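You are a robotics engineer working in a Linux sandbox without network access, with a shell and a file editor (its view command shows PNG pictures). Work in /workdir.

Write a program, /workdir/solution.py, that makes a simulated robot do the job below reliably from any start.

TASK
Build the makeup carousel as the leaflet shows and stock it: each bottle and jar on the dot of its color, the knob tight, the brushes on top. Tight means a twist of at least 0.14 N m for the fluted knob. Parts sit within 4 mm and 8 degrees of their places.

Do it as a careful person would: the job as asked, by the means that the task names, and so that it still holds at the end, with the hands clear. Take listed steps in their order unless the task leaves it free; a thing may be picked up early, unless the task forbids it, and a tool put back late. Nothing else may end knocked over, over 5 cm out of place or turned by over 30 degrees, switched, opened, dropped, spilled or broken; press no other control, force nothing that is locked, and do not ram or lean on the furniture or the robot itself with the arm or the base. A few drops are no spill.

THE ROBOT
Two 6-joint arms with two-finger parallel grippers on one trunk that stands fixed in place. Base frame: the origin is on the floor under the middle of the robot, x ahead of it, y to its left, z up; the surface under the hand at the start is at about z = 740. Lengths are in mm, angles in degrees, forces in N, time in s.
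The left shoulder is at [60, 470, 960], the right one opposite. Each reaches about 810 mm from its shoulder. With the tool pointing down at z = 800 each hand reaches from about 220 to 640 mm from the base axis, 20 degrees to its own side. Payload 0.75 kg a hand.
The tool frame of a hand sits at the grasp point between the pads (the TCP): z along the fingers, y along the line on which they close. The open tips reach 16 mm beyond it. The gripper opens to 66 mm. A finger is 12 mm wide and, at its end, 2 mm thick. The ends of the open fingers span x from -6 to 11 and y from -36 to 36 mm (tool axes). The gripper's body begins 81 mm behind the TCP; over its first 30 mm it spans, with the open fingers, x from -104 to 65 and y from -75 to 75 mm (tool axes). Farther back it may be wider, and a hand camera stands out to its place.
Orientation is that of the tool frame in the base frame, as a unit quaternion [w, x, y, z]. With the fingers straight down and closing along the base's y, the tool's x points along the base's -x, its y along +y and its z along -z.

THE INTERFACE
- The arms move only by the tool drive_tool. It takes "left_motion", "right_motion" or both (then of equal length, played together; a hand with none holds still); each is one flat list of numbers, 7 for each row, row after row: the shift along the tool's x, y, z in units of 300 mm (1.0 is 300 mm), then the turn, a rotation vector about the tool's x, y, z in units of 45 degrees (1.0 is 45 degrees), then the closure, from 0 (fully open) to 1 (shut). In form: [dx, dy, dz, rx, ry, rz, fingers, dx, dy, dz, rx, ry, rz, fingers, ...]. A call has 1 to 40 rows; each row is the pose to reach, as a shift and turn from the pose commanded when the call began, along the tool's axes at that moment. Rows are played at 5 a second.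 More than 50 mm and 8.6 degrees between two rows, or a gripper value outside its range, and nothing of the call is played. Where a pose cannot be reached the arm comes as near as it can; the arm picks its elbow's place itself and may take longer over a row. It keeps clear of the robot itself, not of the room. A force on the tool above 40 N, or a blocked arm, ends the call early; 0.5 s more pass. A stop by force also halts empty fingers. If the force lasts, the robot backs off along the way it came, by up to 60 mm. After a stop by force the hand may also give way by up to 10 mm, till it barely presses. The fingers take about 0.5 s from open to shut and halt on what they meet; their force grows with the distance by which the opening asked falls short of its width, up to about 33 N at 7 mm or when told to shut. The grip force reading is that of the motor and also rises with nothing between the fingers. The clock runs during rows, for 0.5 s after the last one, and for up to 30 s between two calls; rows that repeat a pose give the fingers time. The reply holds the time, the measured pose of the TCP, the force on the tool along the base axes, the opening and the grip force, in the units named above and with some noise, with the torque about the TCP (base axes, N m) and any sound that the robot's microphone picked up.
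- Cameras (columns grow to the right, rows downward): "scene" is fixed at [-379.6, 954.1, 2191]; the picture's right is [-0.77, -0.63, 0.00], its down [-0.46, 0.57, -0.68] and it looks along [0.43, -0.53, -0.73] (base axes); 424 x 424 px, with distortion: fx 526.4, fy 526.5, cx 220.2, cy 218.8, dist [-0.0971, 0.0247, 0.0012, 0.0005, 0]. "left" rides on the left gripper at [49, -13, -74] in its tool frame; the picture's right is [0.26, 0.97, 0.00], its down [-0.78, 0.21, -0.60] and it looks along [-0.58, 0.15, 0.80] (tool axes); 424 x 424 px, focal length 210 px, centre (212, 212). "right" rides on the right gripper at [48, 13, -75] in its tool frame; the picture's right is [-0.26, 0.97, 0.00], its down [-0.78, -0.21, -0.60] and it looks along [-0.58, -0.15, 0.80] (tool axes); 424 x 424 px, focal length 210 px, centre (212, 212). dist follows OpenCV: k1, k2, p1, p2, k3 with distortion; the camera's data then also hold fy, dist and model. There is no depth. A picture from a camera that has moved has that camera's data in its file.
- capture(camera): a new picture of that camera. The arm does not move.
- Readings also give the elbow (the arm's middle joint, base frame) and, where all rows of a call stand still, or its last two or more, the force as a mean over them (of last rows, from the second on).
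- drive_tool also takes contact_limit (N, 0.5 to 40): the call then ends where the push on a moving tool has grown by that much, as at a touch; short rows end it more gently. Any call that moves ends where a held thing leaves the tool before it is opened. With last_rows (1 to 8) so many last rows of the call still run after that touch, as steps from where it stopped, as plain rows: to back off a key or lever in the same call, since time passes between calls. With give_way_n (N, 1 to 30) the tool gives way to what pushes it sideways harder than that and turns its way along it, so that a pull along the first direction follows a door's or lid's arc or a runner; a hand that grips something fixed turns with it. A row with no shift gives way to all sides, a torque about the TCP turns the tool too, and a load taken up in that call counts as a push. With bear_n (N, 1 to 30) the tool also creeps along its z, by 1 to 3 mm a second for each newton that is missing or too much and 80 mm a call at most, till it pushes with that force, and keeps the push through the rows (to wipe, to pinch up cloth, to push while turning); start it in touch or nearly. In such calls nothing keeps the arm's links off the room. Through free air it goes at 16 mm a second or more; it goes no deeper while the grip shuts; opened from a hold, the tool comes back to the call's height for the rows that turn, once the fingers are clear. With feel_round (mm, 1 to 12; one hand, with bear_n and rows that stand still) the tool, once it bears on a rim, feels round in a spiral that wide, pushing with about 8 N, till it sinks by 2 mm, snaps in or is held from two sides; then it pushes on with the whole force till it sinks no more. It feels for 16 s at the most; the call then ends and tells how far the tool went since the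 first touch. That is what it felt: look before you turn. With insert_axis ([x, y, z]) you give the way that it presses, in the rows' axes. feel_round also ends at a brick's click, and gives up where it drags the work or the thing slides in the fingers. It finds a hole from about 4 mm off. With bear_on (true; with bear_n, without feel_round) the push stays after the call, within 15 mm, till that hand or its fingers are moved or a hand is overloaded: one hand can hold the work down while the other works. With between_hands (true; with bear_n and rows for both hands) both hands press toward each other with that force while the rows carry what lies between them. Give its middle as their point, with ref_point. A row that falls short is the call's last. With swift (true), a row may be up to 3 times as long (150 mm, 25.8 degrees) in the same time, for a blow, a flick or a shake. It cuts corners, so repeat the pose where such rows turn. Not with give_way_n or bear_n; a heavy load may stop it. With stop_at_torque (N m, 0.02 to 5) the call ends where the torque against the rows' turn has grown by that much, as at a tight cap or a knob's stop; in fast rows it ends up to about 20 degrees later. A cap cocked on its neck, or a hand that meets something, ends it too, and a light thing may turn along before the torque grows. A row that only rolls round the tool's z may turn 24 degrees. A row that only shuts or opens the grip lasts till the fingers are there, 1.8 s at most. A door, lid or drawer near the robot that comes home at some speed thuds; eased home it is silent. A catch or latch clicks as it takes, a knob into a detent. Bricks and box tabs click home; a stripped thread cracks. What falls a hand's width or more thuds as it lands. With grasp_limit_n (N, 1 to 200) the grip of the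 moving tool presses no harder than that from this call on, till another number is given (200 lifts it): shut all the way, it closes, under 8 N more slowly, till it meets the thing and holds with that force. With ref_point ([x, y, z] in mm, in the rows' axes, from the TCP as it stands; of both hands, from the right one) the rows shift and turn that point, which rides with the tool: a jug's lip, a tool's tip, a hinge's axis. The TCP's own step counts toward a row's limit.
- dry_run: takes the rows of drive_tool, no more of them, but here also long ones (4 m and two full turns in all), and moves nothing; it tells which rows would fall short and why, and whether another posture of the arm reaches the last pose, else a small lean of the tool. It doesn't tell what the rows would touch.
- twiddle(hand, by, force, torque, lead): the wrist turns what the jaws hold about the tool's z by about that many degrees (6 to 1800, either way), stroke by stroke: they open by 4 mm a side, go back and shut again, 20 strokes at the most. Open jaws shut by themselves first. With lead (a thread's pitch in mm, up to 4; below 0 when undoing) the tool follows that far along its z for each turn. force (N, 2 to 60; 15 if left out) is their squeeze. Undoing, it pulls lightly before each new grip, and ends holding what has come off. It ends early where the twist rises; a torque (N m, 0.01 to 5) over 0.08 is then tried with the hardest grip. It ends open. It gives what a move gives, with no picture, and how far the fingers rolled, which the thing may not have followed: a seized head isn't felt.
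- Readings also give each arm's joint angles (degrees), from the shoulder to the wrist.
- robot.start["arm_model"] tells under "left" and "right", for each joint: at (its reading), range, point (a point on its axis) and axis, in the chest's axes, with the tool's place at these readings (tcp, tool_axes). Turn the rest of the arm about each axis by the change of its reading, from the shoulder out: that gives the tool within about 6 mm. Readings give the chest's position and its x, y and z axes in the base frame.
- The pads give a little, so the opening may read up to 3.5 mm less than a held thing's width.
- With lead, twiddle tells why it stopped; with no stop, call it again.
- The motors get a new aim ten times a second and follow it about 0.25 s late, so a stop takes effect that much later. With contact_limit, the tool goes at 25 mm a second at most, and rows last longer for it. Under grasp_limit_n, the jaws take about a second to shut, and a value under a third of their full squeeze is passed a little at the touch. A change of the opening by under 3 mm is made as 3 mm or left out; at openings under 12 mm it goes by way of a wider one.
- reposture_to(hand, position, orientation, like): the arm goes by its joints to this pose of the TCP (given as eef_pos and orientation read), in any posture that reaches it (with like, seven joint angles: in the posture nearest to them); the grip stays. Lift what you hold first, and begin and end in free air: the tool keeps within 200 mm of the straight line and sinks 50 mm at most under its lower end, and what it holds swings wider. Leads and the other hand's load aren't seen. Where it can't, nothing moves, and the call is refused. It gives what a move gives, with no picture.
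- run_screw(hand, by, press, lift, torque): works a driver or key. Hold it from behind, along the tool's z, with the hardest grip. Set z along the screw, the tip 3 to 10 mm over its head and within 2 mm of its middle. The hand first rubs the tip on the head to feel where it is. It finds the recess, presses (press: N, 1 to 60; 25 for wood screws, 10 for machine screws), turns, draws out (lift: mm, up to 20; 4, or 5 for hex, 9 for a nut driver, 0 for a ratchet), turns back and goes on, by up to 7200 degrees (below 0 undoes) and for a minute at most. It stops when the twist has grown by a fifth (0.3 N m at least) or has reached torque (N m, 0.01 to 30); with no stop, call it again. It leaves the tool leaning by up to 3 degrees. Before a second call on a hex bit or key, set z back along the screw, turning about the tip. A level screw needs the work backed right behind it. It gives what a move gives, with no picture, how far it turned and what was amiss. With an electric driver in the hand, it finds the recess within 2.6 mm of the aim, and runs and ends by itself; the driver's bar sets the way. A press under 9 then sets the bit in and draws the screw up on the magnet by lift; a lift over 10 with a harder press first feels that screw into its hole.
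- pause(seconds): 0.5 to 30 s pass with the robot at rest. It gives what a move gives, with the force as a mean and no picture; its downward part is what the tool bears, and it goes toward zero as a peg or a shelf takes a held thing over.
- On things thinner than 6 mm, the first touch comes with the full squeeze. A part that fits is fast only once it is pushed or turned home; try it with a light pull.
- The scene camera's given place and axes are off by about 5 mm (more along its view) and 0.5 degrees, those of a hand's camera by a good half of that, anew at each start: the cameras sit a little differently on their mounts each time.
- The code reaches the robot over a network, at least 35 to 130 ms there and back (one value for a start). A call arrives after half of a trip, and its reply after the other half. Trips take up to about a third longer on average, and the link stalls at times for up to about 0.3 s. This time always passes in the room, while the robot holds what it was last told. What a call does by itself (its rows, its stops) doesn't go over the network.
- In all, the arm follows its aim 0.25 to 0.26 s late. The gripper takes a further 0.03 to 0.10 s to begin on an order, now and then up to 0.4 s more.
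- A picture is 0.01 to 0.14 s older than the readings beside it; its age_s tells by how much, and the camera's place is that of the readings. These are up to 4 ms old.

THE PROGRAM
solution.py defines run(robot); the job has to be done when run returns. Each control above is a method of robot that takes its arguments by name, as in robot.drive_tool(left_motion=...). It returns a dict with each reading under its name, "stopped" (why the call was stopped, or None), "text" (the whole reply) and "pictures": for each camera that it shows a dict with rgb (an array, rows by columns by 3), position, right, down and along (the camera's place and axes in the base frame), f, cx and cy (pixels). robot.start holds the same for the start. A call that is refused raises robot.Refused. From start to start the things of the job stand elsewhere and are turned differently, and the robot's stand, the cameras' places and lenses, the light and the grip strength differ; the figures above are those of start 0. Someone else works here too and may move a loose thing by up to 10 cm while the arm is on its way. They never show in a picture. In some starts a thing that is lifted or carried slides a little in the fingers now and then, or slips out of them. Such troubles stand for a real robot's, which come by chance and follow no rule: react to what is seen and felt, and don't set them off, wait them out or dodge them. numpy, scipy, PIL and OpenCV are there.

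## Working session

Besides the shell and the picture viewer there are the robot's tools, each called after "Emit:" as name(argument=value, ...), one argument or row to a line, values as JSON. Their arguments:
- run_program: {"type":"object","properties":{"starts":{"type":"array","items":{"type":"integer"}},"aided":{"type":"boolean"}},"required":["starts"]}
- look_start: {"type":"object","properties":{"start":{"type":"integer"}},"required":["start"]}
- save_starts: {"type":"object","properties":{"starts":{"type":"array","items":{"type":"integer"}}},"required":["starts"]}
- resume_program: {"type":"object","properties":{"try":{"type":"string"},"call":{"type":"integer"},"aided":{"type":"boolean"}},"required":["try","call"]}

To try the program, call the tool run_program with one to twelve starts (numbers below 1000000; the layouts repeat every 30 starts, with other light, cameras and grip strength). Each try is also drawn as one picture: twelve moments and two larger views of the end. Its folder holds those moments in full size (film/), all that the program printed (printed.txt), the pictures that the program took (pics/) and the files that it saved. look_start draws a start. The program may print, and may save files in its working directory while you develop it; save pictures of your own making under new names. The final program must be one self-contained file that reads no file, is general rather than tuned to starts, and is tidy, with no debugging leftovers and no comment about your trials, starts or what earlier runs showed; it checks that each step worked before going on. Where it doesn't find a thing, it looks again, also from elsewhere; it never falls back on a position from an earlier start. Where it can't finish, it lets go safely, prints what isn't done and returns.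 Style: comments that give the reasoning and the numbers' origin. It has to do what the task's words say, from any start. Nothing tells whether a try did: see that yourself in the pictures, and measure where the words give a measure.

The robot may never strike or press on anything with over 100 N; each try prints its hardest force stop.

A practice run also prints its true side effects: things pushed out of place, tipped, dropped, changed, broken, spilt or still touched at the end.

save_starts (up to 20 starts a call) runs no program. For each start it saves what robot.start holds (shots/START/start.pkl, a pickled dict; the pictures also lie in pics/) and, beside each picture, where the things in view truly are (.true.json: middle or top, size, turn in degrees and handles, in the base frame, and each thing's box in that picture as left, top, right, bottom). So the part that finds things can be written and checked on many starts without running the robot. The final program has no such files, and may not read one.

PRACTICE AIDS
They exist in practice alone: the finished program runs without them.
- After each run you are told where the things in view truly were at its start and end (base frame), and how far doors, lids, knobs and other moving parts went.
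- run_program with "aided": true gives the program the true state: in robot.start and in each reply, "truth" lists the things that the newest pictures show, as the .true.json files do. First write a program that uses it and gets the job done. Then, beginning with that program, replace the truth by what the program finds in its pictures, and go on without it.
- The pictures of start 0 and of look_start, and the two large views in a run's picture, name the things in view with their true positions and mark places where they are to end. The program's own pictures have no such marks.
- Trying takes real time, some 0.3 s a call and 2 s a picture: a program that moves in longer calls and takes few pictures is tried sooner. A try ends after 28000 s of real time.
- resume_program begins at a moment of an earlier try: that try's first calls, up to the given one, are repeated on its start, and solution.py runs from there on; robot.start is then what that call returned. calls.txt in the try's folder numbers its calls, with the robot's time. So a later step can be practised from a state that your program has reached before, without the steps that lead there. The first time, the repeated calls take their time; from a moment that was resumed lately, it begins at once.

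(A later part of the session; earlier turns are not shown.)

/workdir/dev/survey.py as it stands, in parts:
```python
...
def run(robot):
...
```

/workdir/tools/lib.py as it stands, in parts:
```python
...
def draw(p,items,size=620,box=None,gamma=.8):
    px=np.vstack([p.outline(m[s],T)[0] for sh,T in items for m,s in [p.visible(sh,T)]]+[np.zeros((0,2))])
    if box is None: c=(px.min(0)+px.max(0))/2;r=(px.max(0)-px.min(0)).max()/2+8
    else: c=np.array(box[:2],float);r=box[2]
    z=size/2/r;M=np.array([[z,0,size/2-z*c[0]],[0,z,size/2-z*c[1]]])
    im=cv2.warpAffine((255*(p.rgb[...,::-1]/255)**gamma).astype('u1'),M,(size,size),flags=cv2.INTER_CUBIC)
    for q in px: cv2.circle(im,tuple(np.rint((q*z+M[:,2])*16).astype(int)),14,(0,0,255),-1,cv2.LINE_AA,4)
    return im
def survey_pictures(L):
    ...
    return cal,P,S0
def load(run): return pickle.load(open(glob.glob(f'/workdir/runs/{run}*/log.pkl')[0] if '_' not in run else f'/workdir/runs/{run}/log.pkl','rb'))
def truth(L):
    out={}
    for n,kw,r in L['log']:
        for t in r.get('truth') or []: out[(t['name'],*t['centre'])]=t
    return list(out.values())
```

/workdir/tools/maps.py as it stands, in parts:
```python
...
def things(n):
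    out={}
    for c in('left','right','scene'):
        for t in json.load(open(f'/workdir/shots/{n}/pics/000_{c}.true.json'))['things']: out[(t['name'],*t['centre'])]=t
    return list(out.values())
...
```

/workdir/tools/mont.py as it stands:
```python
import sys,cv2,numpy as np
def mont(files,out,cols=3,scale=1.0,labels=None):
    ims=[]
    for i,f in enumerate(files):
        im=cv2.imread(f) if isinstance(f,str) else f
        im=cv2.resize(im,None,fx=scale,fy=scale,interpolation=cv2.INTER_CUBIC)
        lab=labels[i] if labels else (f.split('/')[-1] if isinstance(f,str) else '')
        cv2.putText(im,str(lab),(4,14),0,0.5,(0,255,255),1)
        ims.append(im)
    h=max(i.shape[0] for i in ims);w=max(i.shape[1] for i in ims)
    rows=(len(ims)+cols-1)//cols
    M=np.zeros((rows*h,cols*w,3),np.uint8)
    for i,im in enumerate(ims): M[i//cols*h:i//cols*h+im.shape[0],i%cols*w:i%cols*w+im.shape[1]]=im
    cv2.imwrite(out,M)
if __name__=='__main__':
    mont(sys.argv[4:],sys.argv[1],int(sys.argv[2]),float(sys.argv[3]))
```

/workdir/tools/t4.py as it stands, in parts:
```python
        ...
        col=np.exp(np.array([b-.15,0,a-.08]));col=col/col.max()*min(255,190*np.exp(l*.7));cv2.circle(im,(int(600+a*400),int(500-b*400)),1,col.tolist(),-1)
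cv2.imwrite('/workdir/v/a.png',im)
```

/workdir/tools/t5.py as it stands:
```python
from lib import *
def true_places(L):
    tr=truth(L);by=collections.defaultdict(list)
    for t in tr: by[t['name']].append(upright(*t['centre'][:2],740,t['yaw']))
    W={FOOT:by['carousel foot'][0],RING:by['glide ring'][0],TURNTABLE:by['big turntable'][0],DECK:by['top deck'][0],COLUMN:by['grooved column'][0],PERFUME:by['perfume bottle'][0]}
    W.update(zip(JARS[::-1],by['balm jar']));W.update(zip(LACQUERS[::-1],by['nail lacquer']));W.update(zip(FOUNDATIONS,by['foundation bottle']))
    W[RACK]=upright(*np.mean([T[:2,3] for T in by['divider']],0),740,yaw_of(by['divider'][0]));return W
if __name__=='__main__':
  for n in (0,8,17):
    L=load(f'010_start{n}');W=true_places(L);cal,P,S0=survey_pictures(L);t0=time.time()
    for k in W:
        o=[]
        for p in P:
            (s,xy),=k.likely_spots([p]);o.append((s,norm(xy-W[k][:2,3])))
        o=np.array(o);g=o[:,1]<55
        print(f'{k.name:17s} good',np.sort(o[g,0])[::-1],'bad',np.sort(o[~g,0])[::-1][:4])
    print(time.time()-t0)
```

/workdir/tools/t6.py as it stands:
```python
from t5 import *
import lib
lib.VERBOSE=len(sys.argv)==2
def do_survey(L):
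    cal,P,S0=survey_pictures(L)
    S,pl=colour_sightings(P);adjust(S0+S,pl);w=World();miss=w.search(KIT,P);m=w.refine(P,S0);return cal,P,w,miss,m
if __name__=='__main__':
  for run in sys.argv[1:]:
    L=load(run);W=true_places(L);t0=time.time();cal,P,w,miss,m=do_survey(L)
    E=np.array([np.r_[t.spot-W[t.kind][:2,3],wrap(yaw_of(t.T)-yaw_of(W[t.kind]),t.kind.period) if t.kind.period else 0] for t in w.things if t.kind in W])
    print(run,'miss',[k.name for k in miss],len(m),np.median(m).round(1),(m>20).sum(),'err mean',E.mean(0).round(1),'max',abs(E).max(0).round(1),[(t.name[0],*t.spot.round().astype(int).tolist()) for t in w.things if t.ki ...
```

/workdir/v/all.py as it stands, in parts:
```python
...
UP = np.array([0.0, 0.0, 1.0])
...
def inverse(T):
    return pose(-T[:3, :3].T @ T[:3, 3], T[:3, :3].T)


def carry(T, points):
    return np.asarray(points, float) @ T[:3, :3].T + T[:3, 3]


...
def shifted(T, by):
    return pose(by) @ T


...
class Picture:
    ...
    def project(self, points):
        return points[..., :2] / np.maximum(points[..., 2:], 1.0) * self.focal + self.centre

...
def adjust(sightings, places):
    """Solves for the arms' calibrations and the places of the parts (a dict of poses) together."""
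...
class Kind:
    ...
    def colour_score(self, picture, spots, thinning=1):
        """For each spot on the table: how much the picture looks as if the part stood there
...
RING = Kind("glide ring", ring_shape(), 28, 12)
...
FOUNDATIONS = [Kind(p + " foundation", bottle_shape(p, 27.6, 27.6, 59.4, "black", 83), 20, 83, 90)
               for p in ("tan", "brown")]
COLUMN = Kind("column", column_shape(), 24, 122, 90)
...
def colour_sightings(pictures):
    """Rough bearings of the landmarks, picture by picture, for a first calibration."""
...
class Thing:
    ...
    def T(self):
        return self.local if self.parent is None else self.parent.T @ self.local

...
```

Emit:
run_program(
  starts=[3,4,13,14,20,21,22,29],
)

```text
start 3: the program ran to its end; ended at 82 s after 46 calls; force stops 0; side effects: none; picture: runs/011_start3/film.png
truly, at the start (base frame, mm): carousel foot middle [396.0, 32.0, 766.0], turned -87.0 degrees; glide ring middle [212.0, -146.0, 746.0], turned -68.0 degrees; big turntable middle [439.0, 253.0, 759.0], turned -1.0 degrees; nail lacquer middle [423.0, -485.0, 777.0], turned 162.0 degrees; nail lacquer middle [385.0, -288.0, 777.0], turned -174.0 degrees; balm jar middle [352.0, -118.0, 760.0], turned 167.0 degrees; balm jar middle [247.0, -40.0, 760.0], turned 152.0 degrees; foundation bottle middle [428.0, -92.0, 781.0], turned 103.0 degrees; foundation bottle middle [388.0, -197.0, 781.0], turned -57.0 degrees; perfume bottle middle [516.0, -491.0, 779.0], turned 14.0 degrees; grooved column middle [209.0, 247.0, 801.0], turned -108.0 degrees; divider middle [582.0, -317.0, 794.0], turned -32.0 degrees; divider middle [567.0, -340.0, 794.0], turned 148.0 degrees; divider middle [552.0, -364.0, 794.0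], turned -32.0 degrees; divider middle [537.0, -388.0, 794.0], turned 148.0 degrees; top deck middle [565.0, -159.0, 750.0], turned 67.0 degrees
truly, at the end (base frame, mm): carousel foot middle [396.0, 32.0, 766.0], turned -87.0 degrees; glide ring middle [212.0, -146.0, 746.0], turned -68.0 degrees; big turntable middle [439.0, 253.0, 759.0], turned -1.0 degrees; nail lacquer middle [423.0, -485.0, 777.0], turned 162.0 degrees; nail lacquer middle [385.0, -288.0, 777.0], turned -174.0 degrees; balm jar middle [352.0, -118.0, 760.0], turned 167.0 degrees; balm jar middle [247.0, -40.0, 760.0], turned 152.0 degrees; foundation bottle middle [428.0, -92.0, 781.0], turned 103.0 degrees; foundation bottle middle [388.0, -197.0, 781.0], turned -57.0 degrees; perfume bottle middle [516.0, -491.0, 779.0], turned 14.0 degrees; grooved column middle [209.0, 247.0, 801.0], turned -108.0 degrees; divider middle [582.0, -317.0, 794.0], turned -32.0 degrees; divider middle [567.0, -340.0, 794.0], turned 148.0 degrees; divider middle [552.0, -364.0, 794.0], turned -32.0 degrees; divider middle [537.0, -388.0, 794.0], turned 148.0 degrees; top deck middle [565.0, -159.0, 750.0], turned 67.0 degrees

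start 4: the program ran to its end; ended at 84 s after 45 calls; force stops 0; side effects: none; picture: runs/011_start4/film.png
truly, at the start (base frame, mm): carousel foot middle [497.0, -5.0, 766.0], turned -97.0 degrees; glide ring middle [313.0, -165.0, 746.0], turned 72.0 degrees; big turntable middle [513.0, 223.0, 759.0], turned 96.0 degrees; nail lacquer middle [420.0, -165.0, 777.0], turned -10.0 degrees; nail lacquer middle [413.0, -414.0, 777.0], turned -49.0 degrees; balm jar middle [323.0, 79.0, 760.0], turned 25.0 degrees; balm jar middle [310.0, -345.0, 760.0], turned -120.0 degrees; foundation bottle middle [533.0, -133.0, 781.0], turned -96.0 degrees; perfume bottle middle [444.0, -296.0, 779.0], turned -148.0 degrees; grooved column middle [322.0, 181.0, 801.0], turned -135.0 degrees; divider middle [628.0, -381.0, 794.0], turned 16.0 degrees; divider middle [635.0, -408.0, 794.0], turned -164.0 degrees; divider middle [643.0, -435.0, 794.0], turned 16.0 degrees; divider middle [650.0, -462.0, 794.0], turned -164.0 degrees; top deck middle [659.0, -221.0, 750.0], turned -66.0 degrees; kabuki brush middle [437.0, 391.0, 775.0], turned 69.0 degrees
truly, at the end (base frame, mm): carousel foot middle [497.0, -5.0, 766.0], turned -97.0 degrees; glide ring middle [313.0, -165.0, 746.0], turned 72.0 degrees; big turntable middle [513.0, 223.0, 759.0], turned 96.0 degrees; nail lacquer middle [420.0, -165.0, 777.0], turned -10.0 degrees; nail lacquer middle [413.0, -414.0, 777.0], turned -49.0 degrees; balm jar middle [323.0, 79.0, 760.0], turned 25.0 degrees; balm jar middle [310.0, -345.0, 760.0], turned -120.0 degrees; foundation bottle middle [289.0, -481.0, 781.0], turned -112.0 degrees; foundation bottle middle [533.0, -133.0, 781.0],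 turned -96.0 degrees; perfume bottle middle [444.0, -296.0, 779.0], turned -148.0 degrees; grooved column middle [322.0, 181.0, 801.0], turned -135.0 degrees; divider middle [628.0, -381.0, 794.0], turned 16.0 degrees; divider middle [635.0, -408.0, 794.0], turned -164.0 degrees; divider middle [643.0, -435.0, 794.0], turned 16.0 degrees; divider middle [650.0, -462.0, 794.0], turned -164.0 degrees; top deck middle [659.0, -221.0, 750.0], turned -66.0 degrees

start 13: the program ran to its end; ended at 85 s after 45 calls; force stops 0; side effects: none; picture: runs/011_start13/film.png
truly, at the start (base frame, mm): carousel foot middle [449.0, 133.0, 766.0], turned -83.0 degrees; glide ring middle [334.0, -60.0, 746.0], turned 169.0 degrees; big turntable middle [446.0, 420.0, 759.0], turned -70.0 degrees; nail lacquer middle [250.0, 78.0, 777.0], turned -159.0 degrees; nail lacquer middle [270.0, -253.0, 777.0], turned -65.0 degrees; balm jar middle [633.0, 98.0, 760.0], turned -68.0 degrees; balm jar middle [379.0, -140.0, 760.0], turned -100.0 degrees; foundation bottle middle [398.0, -311.0, 781.0], turned -172.0 degrees; foundation bottle middle [309.0, 65.0, 781.0], turned 124.0 degrees; perfume bottle middle [401.0, -205.0, 779.0], turned -60.0 degrees; grooved column middle [254.0, 271.0, 801.0], turned -81.0 degrees; divider middle [572.0, -234.0, 794.0], turned -18.0 degrees; divider middle [564.0, -261.0, 794.0], turned 162.0 degrees; divider middle [555.0, -288.0, 794.0], turned -18.0 degrees; divider middle [546.0, -314.0, 794.0], turned 162.0 degrees; top deck middle [537.0, -80.0, 750.0], turned -33.0 degrees
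truly, at the end (base frame, mm): carousel foot middle [449.0, 133.0, 766.0], turned -83.0 degrees; glide ring middle [334.0, -60.0, 746.0], turned 169.0 degrees; big turntable middle [446.0, 420.0, 759.0], turned -70.0 degrees; nail lacquer middle [250.0, 78.0, 777.0], turned -159.0 degrees; nail lacquer middle [270.0, -253.0, 777.0], turned -65.0 degrees; balm jar middle [633.0, 98.0, 760.0], turned -68.0 degrees; balm jar middle [379.0, -140.0, 760.0], turned -100.0 degrees; foundation bottle middle [398.0, -311.0, 781.0], turned -172.0 degrees; foundation bottle middle [309.0, 65.0, 781.0], turned 124.0 degrees; perfume bottle middle [401.0, -205.0, 779.0], turned -60.0 degrees; grooved column middle [254.0, 271.0, 801.0], turned -81.0 degrees; divider middle [572.0, -234.0, 794.0], turned -18.0 degrees; divider middle [564.0, -261.0, 794.0], turned 162.0 degrees; divider middle [555.0, -288.0, 794.0], turned -18.0 degrees; divider middle [546.0, -314.0, 794.0], turned 162.0 degrees; top deck middle [537.0, -80.0, 750.0], turned -33.0 degrees

start 14: the program ran to its end; ended at 83 s after 46 calls; force stops 0; side effects: none; picture: runs/011_start14/film.png
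truly, at the start (base frame, mm): carousel foot middle [499.0, 75.0, 766.0], turned -90.0 degrees; glide ring middle [326.0, -133.0, 746.0], turned -25.0 degrees; big turntable middle [463.0, 308.0, 759.0], turned 180.0 degrees; nail lacquer middle [291.0, -57.0, 777.0], turned -76.0 degrees; nail lacquer middle [561.0, -400.0, 777.0], turned 132.0 degrees; balm jar middle [642.0, 75.0, 760.0], turned 108.0 degrees; balm jar middle [405.0, -262.0, 760.0], turned 99.0 degrees; foundation bottle middle [331.0, -380.0, 781.0], turned 163.0 degrees; foundation bottle middle [308.0, 44.0, 781.0], turned 161.0 degrees; perfume bottle middle [313.0, -281.0, 779.0], turned 172.0 degrees; grooved column middle [417.0, 485.0, 801.0], turned -7.0 degrees; divider middle [545.0, -253.0, 794.0], turned 1.0 degrees; divider middle [545.0, -281.0, 794.0], turned -179.0 degrees; divider middle [546.0, -309.0, 794.0], turned 1.0 degrees; divider middle [546.0, -337.0, 794.0], turned -179.0 degrees; top deck middle [584.0, -115.0, 750.0], turned 145.0 degrees
truly, at the end (base frame, mm): carousel foot middle [499.0, 75.0, 766.0], turned -90.0 degrees; glide ring middle [326.0, -133.0, 746.0], turned -25.0 degrees; big turntable middle [463.0, 308.0, 759.0], turned 180.0 degrees; nail lacquer middle [291.0, -57.0, 777.0], turned -76.0 degrees; nail lacquer middle [561.0, -400.0, 777.0], turned 132.0 degrees; balm jar middle [642.0, 75.0, 760.0], turned 108.0 degrees; balm jar middle [405.0, -262.0, 760.0], turned 99.0 degrees; foundation bottle middle [331.0, -380.0, 781.0], turned 163.0 degrees; foundation bottle middle [308.0, 44.0, 781.0], turned 161.0 degrees; perfume bottle middle [313.0, -281.0, 779.0], turned 172.0 degrees; grooved column middle [417.0, 485.0, 801.0], turned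 -7.0 degrees; divider middle [545.0, -253.0, 794.0], turned 1.0 degrees; divider middle [545.0, -281.0, 794.0], turned -179.0 degrees; divider middle [546.0, -309.0, 794.0], turned 1.0 degrees; divider middle [546.0, -337.0, 794.0], turned -179.0 degrees; top deck middle [584.0, -115.0, 750.0], turned 145.0 degrees

start 20: the program ran to its end; ended at 82 s after 45 calls; force stops 0; side effects: none; picture: runs/011_start20/film.png
truly, at the start (base frame, mm): carousel foot middle [499.0, 155.0, 766.0], turned -99.0 degrees; glide ring middle [308.0, 22.0, 746.0], turned 122.0 degrees; big turntable middle [512.0, 414.0, 759.0], turned -66.0 degrees; nail lacquer middle [471.0, -283.0, 777.0], turned 133.0 degrees; nail lacquer middle [417.0, -211.0, 777.0], turned -18.0 degrees; balm jar middle [657.0, 114.0, 760.0], turned 160.0 degrees; balm jar middle [338.0, -200.0, 760.0], turned 35.0 degrees; foundation bottle middle [317.0, -119.0, 781.0], turned 117.0 degrees; foundation bottle middle [403.0, -93.0, 781.0], turned -178.0 degrees; perfume bottle middle [379.0, -342.0, 779.0], turned 18.0 degrees; grooved column middle [323.0, 264.0, 801.0], turned -93.0 degrees; divider middle [565.0, -246.0, 794.0], turned 9.0 degrees; divider middle [570.0, -273.0, 794.0], turned -171.0 degrees; divider middle [574.0, -301.0, 794.0], turned 9.0 degrees; divider middle [579.0, -329.0, 794.0], turned -171.0 degrees; top deck middle [532.0, -77.0, 750.0], turned -60.0 degrees
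truly, at the end (base frame, mm): carousel foot middle [499.0, 155.0, 766.0], turned -99.0 degrees; glide ring middle [308.0, 22.0, 746.0], turned 122.0 degrees; big turntable middle [512.0, 414.0, 759.0], turned -66.0 degrees; nail lacquer middle [471.0, -283.0, 777.0], turned 133.0 degrees; nail lacquer middle [417.0, -211.0, 777.0], turned -18.0 degrees; balm jar middle [657.0, 114.0, 760.0], turned 160.0 degrees; balm jar middle [338.0, -200.0, 760.0], turned 35.0 degrees; foundation bottle middle [317.0, -119.0, 781.0], turned 117.0 degrees; foundation bottle middle [403.0, -93.0, 781.0], turned -178.0 degrees; perfume bottle middle [379.0, -342.0, 779.0], turned 18.0 degrees; grooved column middle [323.0, 264.0, 801.0], turned -93.0 degrees; divider middle [565.0, -246.0, 794.0], turned 9.0 degrees; divider middle [570.0, -273.0, 794.0], turned -171.0 degrees; divider middle [574.0, -301.0, 794.0], turned 9.0 degrees; divider middle [579.0, -329.0, 794.0], turned -171.0 degrees; top deck middle [532.0, -77.0, 750.0], turned -60.0 degrees

start 21: the program ran to its end; ended at 84 s after 45 calls; force stops 0; side effects: none; picture: runs/011_start21/film.png
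truly, at the start (base frame, mm): carousel foot middle [543.0, 269.0, 766.0], turned 79.0 degrees; glide ring middle [356.0, 161.0, 746.0], turned 12.0 degrees; big turntable middle [511.0, 544.0, 759.0], turned 171.0 degrees; nail lacquer middle [392.0, -26.0, 777.0], turned 150.0 degrees; nail lacquer middle [340.0, -400.0, 777.0], turned -10.0 degrees; balm jar middle [548.0, 96.0, 760.0], turned -166.0 degrees; balm jar middle [313.0, -231.0, 760.0], turned -121.0 degrees; foundation bottle middle [381.0, -229.0, 781.0], turned 37.0 degrees; foundation bottle middle [433.0, -380.0, 781.0], turned -3.0 degrees; perfume bottle middle [378.0, -95.0, 779.0], turned -114.0 degrees; grooved column middle [310.0, 329.0, 801.0], turned -10.0 degrees; divider middle [545.0, -235.0, 794.0], turned 31.0 degrees; divider middle [559.0, -259.0, 794.0], turned -149.0 degrees; divider middle [574.0, -283.0, 794.0], turned 31.0 degrees; divider middle [588.0, -308.0, 794.0], turned -149.0 degrees; top deck middle [581.0, -48.0, 750.0], turned -143.0 degrees
truly, at the end (base frame, mm): carousel foot middle [543.0, 269.0, 766.0], turned 79.0 degrees; glide ring middle [356.0, 161.0, 746.0], turned 12.0 degrees; big turntable middle [511.0, 544.0, 759.0], turned 171.0 degrees; nail lacquer middle [392.0, -26.0, 777.0], turned 150.0 degrees; nail lacquer middle [340.0, -400.0, 777.0], turned -10.0 degrees; balm jar middle [548.0, 96.0, 760.0], turned -166.0 degrees; balm jar middle [313.0, -231.0, 760.0], turned -121.0 degrees; foundation bottle middle [381.0, -229.0, 781.0], turned 37.0 degrees; foundation bottle middle [433.0, -380.0, 781.0], turned -3.0 degrees; perfume bottle middle [378.0, -95.0, 779.0], turned -114.0 degrees; grooved column middle [310.0, 329.0, 801.0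], turned -10.0 degrees; divider middle [545.0, -235.0, 794.0], turned 31.0 degrees; divider middle [559.0, -259.0, 794.0], turned -149.0 degrees; divider middle [574.0, -283.0, 794.0], turned 31.0 degrees; divider middle [588.0, -308.0, 794.0], turned -149.0 degrees; top deck middle [581.0, -48.0, 750.0], turned -143.0 degrees

start 22: the program ran to its end; ended at 83 s after 46 calls; force stops 0; side effects: none; picture: runs/011_start22/film.png
truly, at the start (base frame, mm): carousel foot middle [532.0, 119.0, 766.0], turned 31.0 degrees; glide ring middle [324.0, -85.0, 746.0], turned 32.0 degrees; big turntable middle [509.0, 450.0, 759.0], turned 6.0 degrees; nail lacquer middle [560.0, -59.0, 777.0], turned -50.0 degrees; nail lacquer middle [436.0, -73.0, 777.0], turned -97.0 degrees; balm jar middle [383.0, 106.0, 760.0], turned -140.0 degrees; balm jar middle [315.0, -367.0, 760.0], turned -2.0 degrees; foundation bottle middle [492.0, -122.0, 781.0], turned -57.0 degrees; foundation bottle middle [329.0, -210.0, 781.0], turned -87.0 degrees; perfume bottle middle [454.0, -317.0, 779.0], turned -91.0 degrees; grooved column middle [336.0, 190.0, 801.0], turned -72.0 degrees; divider middle [559.0, -281.0, 794.0], turned 19.0 degrees; divider middle [568.0, -308.0, 794.0], turned -161.0 degrees; divider middle [577.0, -334.0, 794.0], turned 19.0 degrees; divider middle [586.0, -360.0, 794.0], turned -161.0 degrees; top deck middle [679.0, -107.0, 750.0], turned 179.0 degrees
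truly, at the end (base frame, mm): carousel foot middle [532.0, 119.0, 766.0], turned 31.0 degrees; glide ring middle [324.0, -85.0, 746.0], turned 32.0 degrees; big turntable middle [509.0, 450.0, 759.0], turned 6.0 degrees; nail lacquer middle [560.0, -59.0, 777.0], turned -50.0 degrees; nail lacquer middle [436.0, -73.0, 777.0], turned -97.0 degrees; balm jar middle [383.0, 106.0, 760.0], turned -140.0 degrees; balm jar middle [315.0, -367.0, 760.0], turned -2.0 degrees; foundation bottle middle [492.0, -122.0, 781.0], turned -57.0 degrees; foundation bottle middle [329.0, -210.0, 781.0], turned -87.0 degrees; perfume bottle middle [454.0, -317.0, 779.0], turned -91.0 degrees; grooved column middle [336.0, 190.0, 801.0], turned -72.0 degrees; divider middle [559.0, -281.0, 794.0], turned 19.0 degrees; divider middle [568.0, -308.0, 794.0], turned -161.0 degrees; divider middle [577.0, -334.0, 794.0], turned 19.0 degrees; divider middle [586.0, -360.0, 794.0], turned -161.0 degrees; top deck middle [679.0, -107.0, 750.0], turned 179.0 degrees

start 29: the program ran to its end; ended at 82 s after 46 calls; force stops 0; side effects: none; picture: runs/011_start29/film.png
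truly, at the start (base frame, mm): carousel foot middle [446.0, -60.0, 766.0], turned -90.0 degrees; glide ring middle [275.0, -149.0, 746.0], turned -99.0 degrees; big turntable middle [466.0, 354.0, 759.0], turned 161.0 degrees; nail lacquer middle [408.0, 59.0, 777.0], turned 172.0 degrees; nail lacquer middle [325.0, -293.0, 777.0], turned -127.0 degrees; balm jar middle [601.0, -49.0, 760.0], turned -44.0 degrees; balm jar middle [393.0, -572.0, 760.0], turned -15.0 degrees; foundation bottle middle [457.0, -534.0, 781.0], turned 163.0 degrees; foundation bottle middle [353.0, -188.0, 781.0], turned -61.0 degrees; perfume bottle middle [386.0, -483.0, 779.0], turned -89.0 degrees; grooved column middle [323.0, 36.0, 801.0], turned -106.0 degrees; divider middle [602.0, -380.0, 794.0], turned 0.0 degrees; divider middle [603.0, -408.0, 794.0], turned -180.0 degrees; divider middle [603.0, -436.0, 794.0], turned 0.0 degrees; divider middle [603.0, -464.0, 794.0], turned -180.0 degrees; top deck middle [488.0, -238.0, 750.0], turned -88.0 degrees
truly, at the end (base frame, mm): carousel foot middle [446.0, -60.0, 766.0], turned -90.0 degrees; glide ring middle [275.0, -149.0, 746.0], turned -99.0 degrees; big turntable middle [466.0, 354.0, 759.0], turned 161.0 degrees; nail lacquer middle [408.0, 59.0, 777.0], turned 172.0 degrees; nail lacquer middle [325.0, -293.0, 777.0], turned -127.0 degrees; balm jar middle [601.0, -49.0, 760.0], turned -44.0 degrees; balm jar middle [393.0, -572.0, 760.0], turned -15.0 degrees; foundation bottle middle [457.0, -534.0, 781.0], turned 163.0 degrees; foundation bottle middle [353.0, -188.0, 781.0], turned -61.0 degrees; perfume bottle middle [386.0, -483.0, 779.0], turned -89.0 degrees; grooved column middle [323.0, 36.0, 801.0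], turned -106.0 degrees; divider middle [602.0, -380.0, 794.0], turned 0.0 degrees; divider middle [603.0, -408.0, 794.0], turned -180.0 degrees; divider middle [603.0, -436.0, 794.0], turned 0.0 degrees; divider middle [603.0, -464.0, 794.0], turned -180.0 degrees; top deck middle [488.0, -238.0, 750.0], turned -88.0 degrees
```

```bash
cd /workdir/tools; python3 - <<'E'
s=open('t5.py').read()
s=s.replace("def true_places(L):\n    tr=truth(L);","def true_places(L):\n    tr=truth(L) or __import__('maps').things(L['n']%30);")
s=s.replace("W.update(zip(FOUNDATIONS,by['foundation bottle']))","W.update(zip(FOUNDATIONS,by['foundation bottle']) if len(by['foundation bottle'])==2 else ())")
open('t5.py','w').write(s)
s=open('lib.py').read()
s=s.replace("def load(run): return pickle.load(open(glob.glob(f'/workdir/runs/{run}*/log.pkl')[0] if '_' not in run else f'/workdir/runs/{run}/log.pkl','rb'))","def load(run): return dict(pickle.load(open(f'/workdir/runs/{run}/log.pkl','rb')),n=int(run.split('start')[1]))")
open('lib.py','w').write(s)
E
(python3 t6.py 011_start{3,4,13,14} > ../v/o1 &  python3 t6.py 011_start{20,21,22,29} > ../v/o2; wait); cat ../v/o1 ../v/o2
```

```text
011_start3 miss [] 125 1.7 7 err mean [27.9 -7.3 -1.9] max [388.  105.   25.8] [('b', 228, 105), ('b', 388, 448), ('b', 309, 445), ('b', 446, 462), ('k', 230, -222)] 15
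011_start4 miss [] 137 2.8 12 err mean [1.4 3.  0.2] max [3.6 5.2 1.7] [('t', 293, -479), ('b', 535, -129), ('b', 345, 500), ('b', 434, 393), ('b', 318, 259), ('b', 461, 478), ('k', 377, -27)] 15
011_start13 miss [] 124 2.7 9 err mean [-1.7  1.5  0.2] max [5.  3.  2.2] [('b', 407, 607), ('b', 308, 630), ('b', 236, 350), ('b', 264, 448), ('k', 247, 151)] 15
011_start14 miss [] 130 2.0 8 err mean [ 5.2 -3.9 -0.2] max [7.9 5.4 2.8] [('b', 305, 227), ('b', 350, 596), ('b', 298, 347), ('b', 492, 545), ('k', 349, 137)] 15
011_start20 miss [] 128 2.0 9 err mean [ 4.3 -0.3  0. ] max [5.  1.4 0.6] [('b', 326, 483), ('b', 290, 541), ('b', 297, 338), ('b', 333, 638), ('k', 328, 140)] 15
011_start21 miss [] 135 1.8 11 err mean [2.9 2.1 0. ] max [5.9 3.5 1.7] [('b', 296, 493), ('b', 410, 354), ('b', 309, 573), ('b', 296, 403), ('k', 457, 128)] 15
011_start22 miss [] 135 2.4 17 err mean [-1.8 -1.9  0. ] max [3.1 3.2 2. ] [('b', 289, 312), ('b', 405, 264), ('b', 303, 407), ('b', 393, 624), ('k', 290, -4)] 15
011_start29 miss ['glide ring'] 120 2.7 8 err mean [-4.6 -2.7 -0.3] max [7.6 4.4 1.9] [('b', 251, 212), ('b', 319, 172), ('b', 281, 344), ('b', 436, 168), ('k', 327, -439)] 15
```

```bash
cd /workdir/tools; python3 t6.py 011_start3 | grep -E "column|ring|knob"; python3 t6.py 011_start29 | grep -E "column|ring|knob"; cat > t7.py <<'E'
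from t5 import *
ims=[]
for run,k,d in (('011_start3',COLUMN,(-3,1,0)),('011_start29',RING,(-5,-3,0))):
    L=load(run);W=true_places(L);cal,P,S0=survey_pictures(L)
    S,pl=colour_sightings(P);m=adjust(S0+S,pl);T=shifted(W[k],d)
    for p in P:
        s,w=k.colour_score(p,T[None,:2,3])
        if w[0]>0.1: ims.append(draw(p,[(k.shape,inverse(p.camera)@T)],size=250,box=(*p.project(carry(inverse(p.camera)@T,UP*k.height/2)),70)));cv2.putText(ims[-1],f'{s[0]:.2f} {w[0]:.2f}',(3,14),0,.5,(0,255,255))
mont(ims,'/workdir/v/a.png',7)
E
python3 t7.py
```

```text
    glide ring [600. 334.] 0.49 [0.47 0.58 0.51]
    glide ring [591. 134.] 0.47 [0.55 0.63 0.52]
    glide ring [589. 202.] 0.42 [0.78 0.72 0.74]
    glide ring [ 204. -143.] 0.5 [1.   0.94 0.83]
    column [589. 128.] 0.56 [0.54 0.5  0.57]
    column [ 577. -694.] 0.47 [0.24 0.01 0.19]
    column [665. 520.] 0.52 [0.42 0.32 0.37]
    column [605. 418.] 0.5 [0.52 0.63 0.44]
    knob [403. -28.] 0.57 [0.31 0.21 0.31]
    knob [445.   7.] 0.58 [0.43 0.35 0.25]
    knob [ 225. -227.] 0.44 [0.91 0.81 0.79]
    knob [354. -21.] 0.56 [0.21 0.35 0.36]
    glide ring [316.  26.] 0.58 [0.59 0.45 0.5 ]
    glide ring [657. 172.] 0.47 [0.42 0.43 0.68]
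    glide ring [662.  86.] 0.46 [0.52 0.59 0.56]
    glide ring [ 162. -675.] 0.53 [0.15 0.29 0.25]
    column [317.  32.] 0.76 [0.88 0.81 0.88]
    knob [ 413. -122.] 0.57 [0.39 0.44 0.19]
    knob [ 325. -440.] 0.54 [0.86 0.77 0.68]
    knob [375. -84.] 0.53 [0.33 0.41 0.33]
    knob [377. -41.] 0.59 [0.38 0.26 0.33]
011_start29 miss ['glide ring'] 120 2.7 8 err mean [-4.6 -2.7 -0.3] max [7.6 4.4 1.9] [('b', 251, 212), ('b', 319, 172), ('b', 281, 344), ('b', 436, 168), ('k', 327, -439)] 15
```

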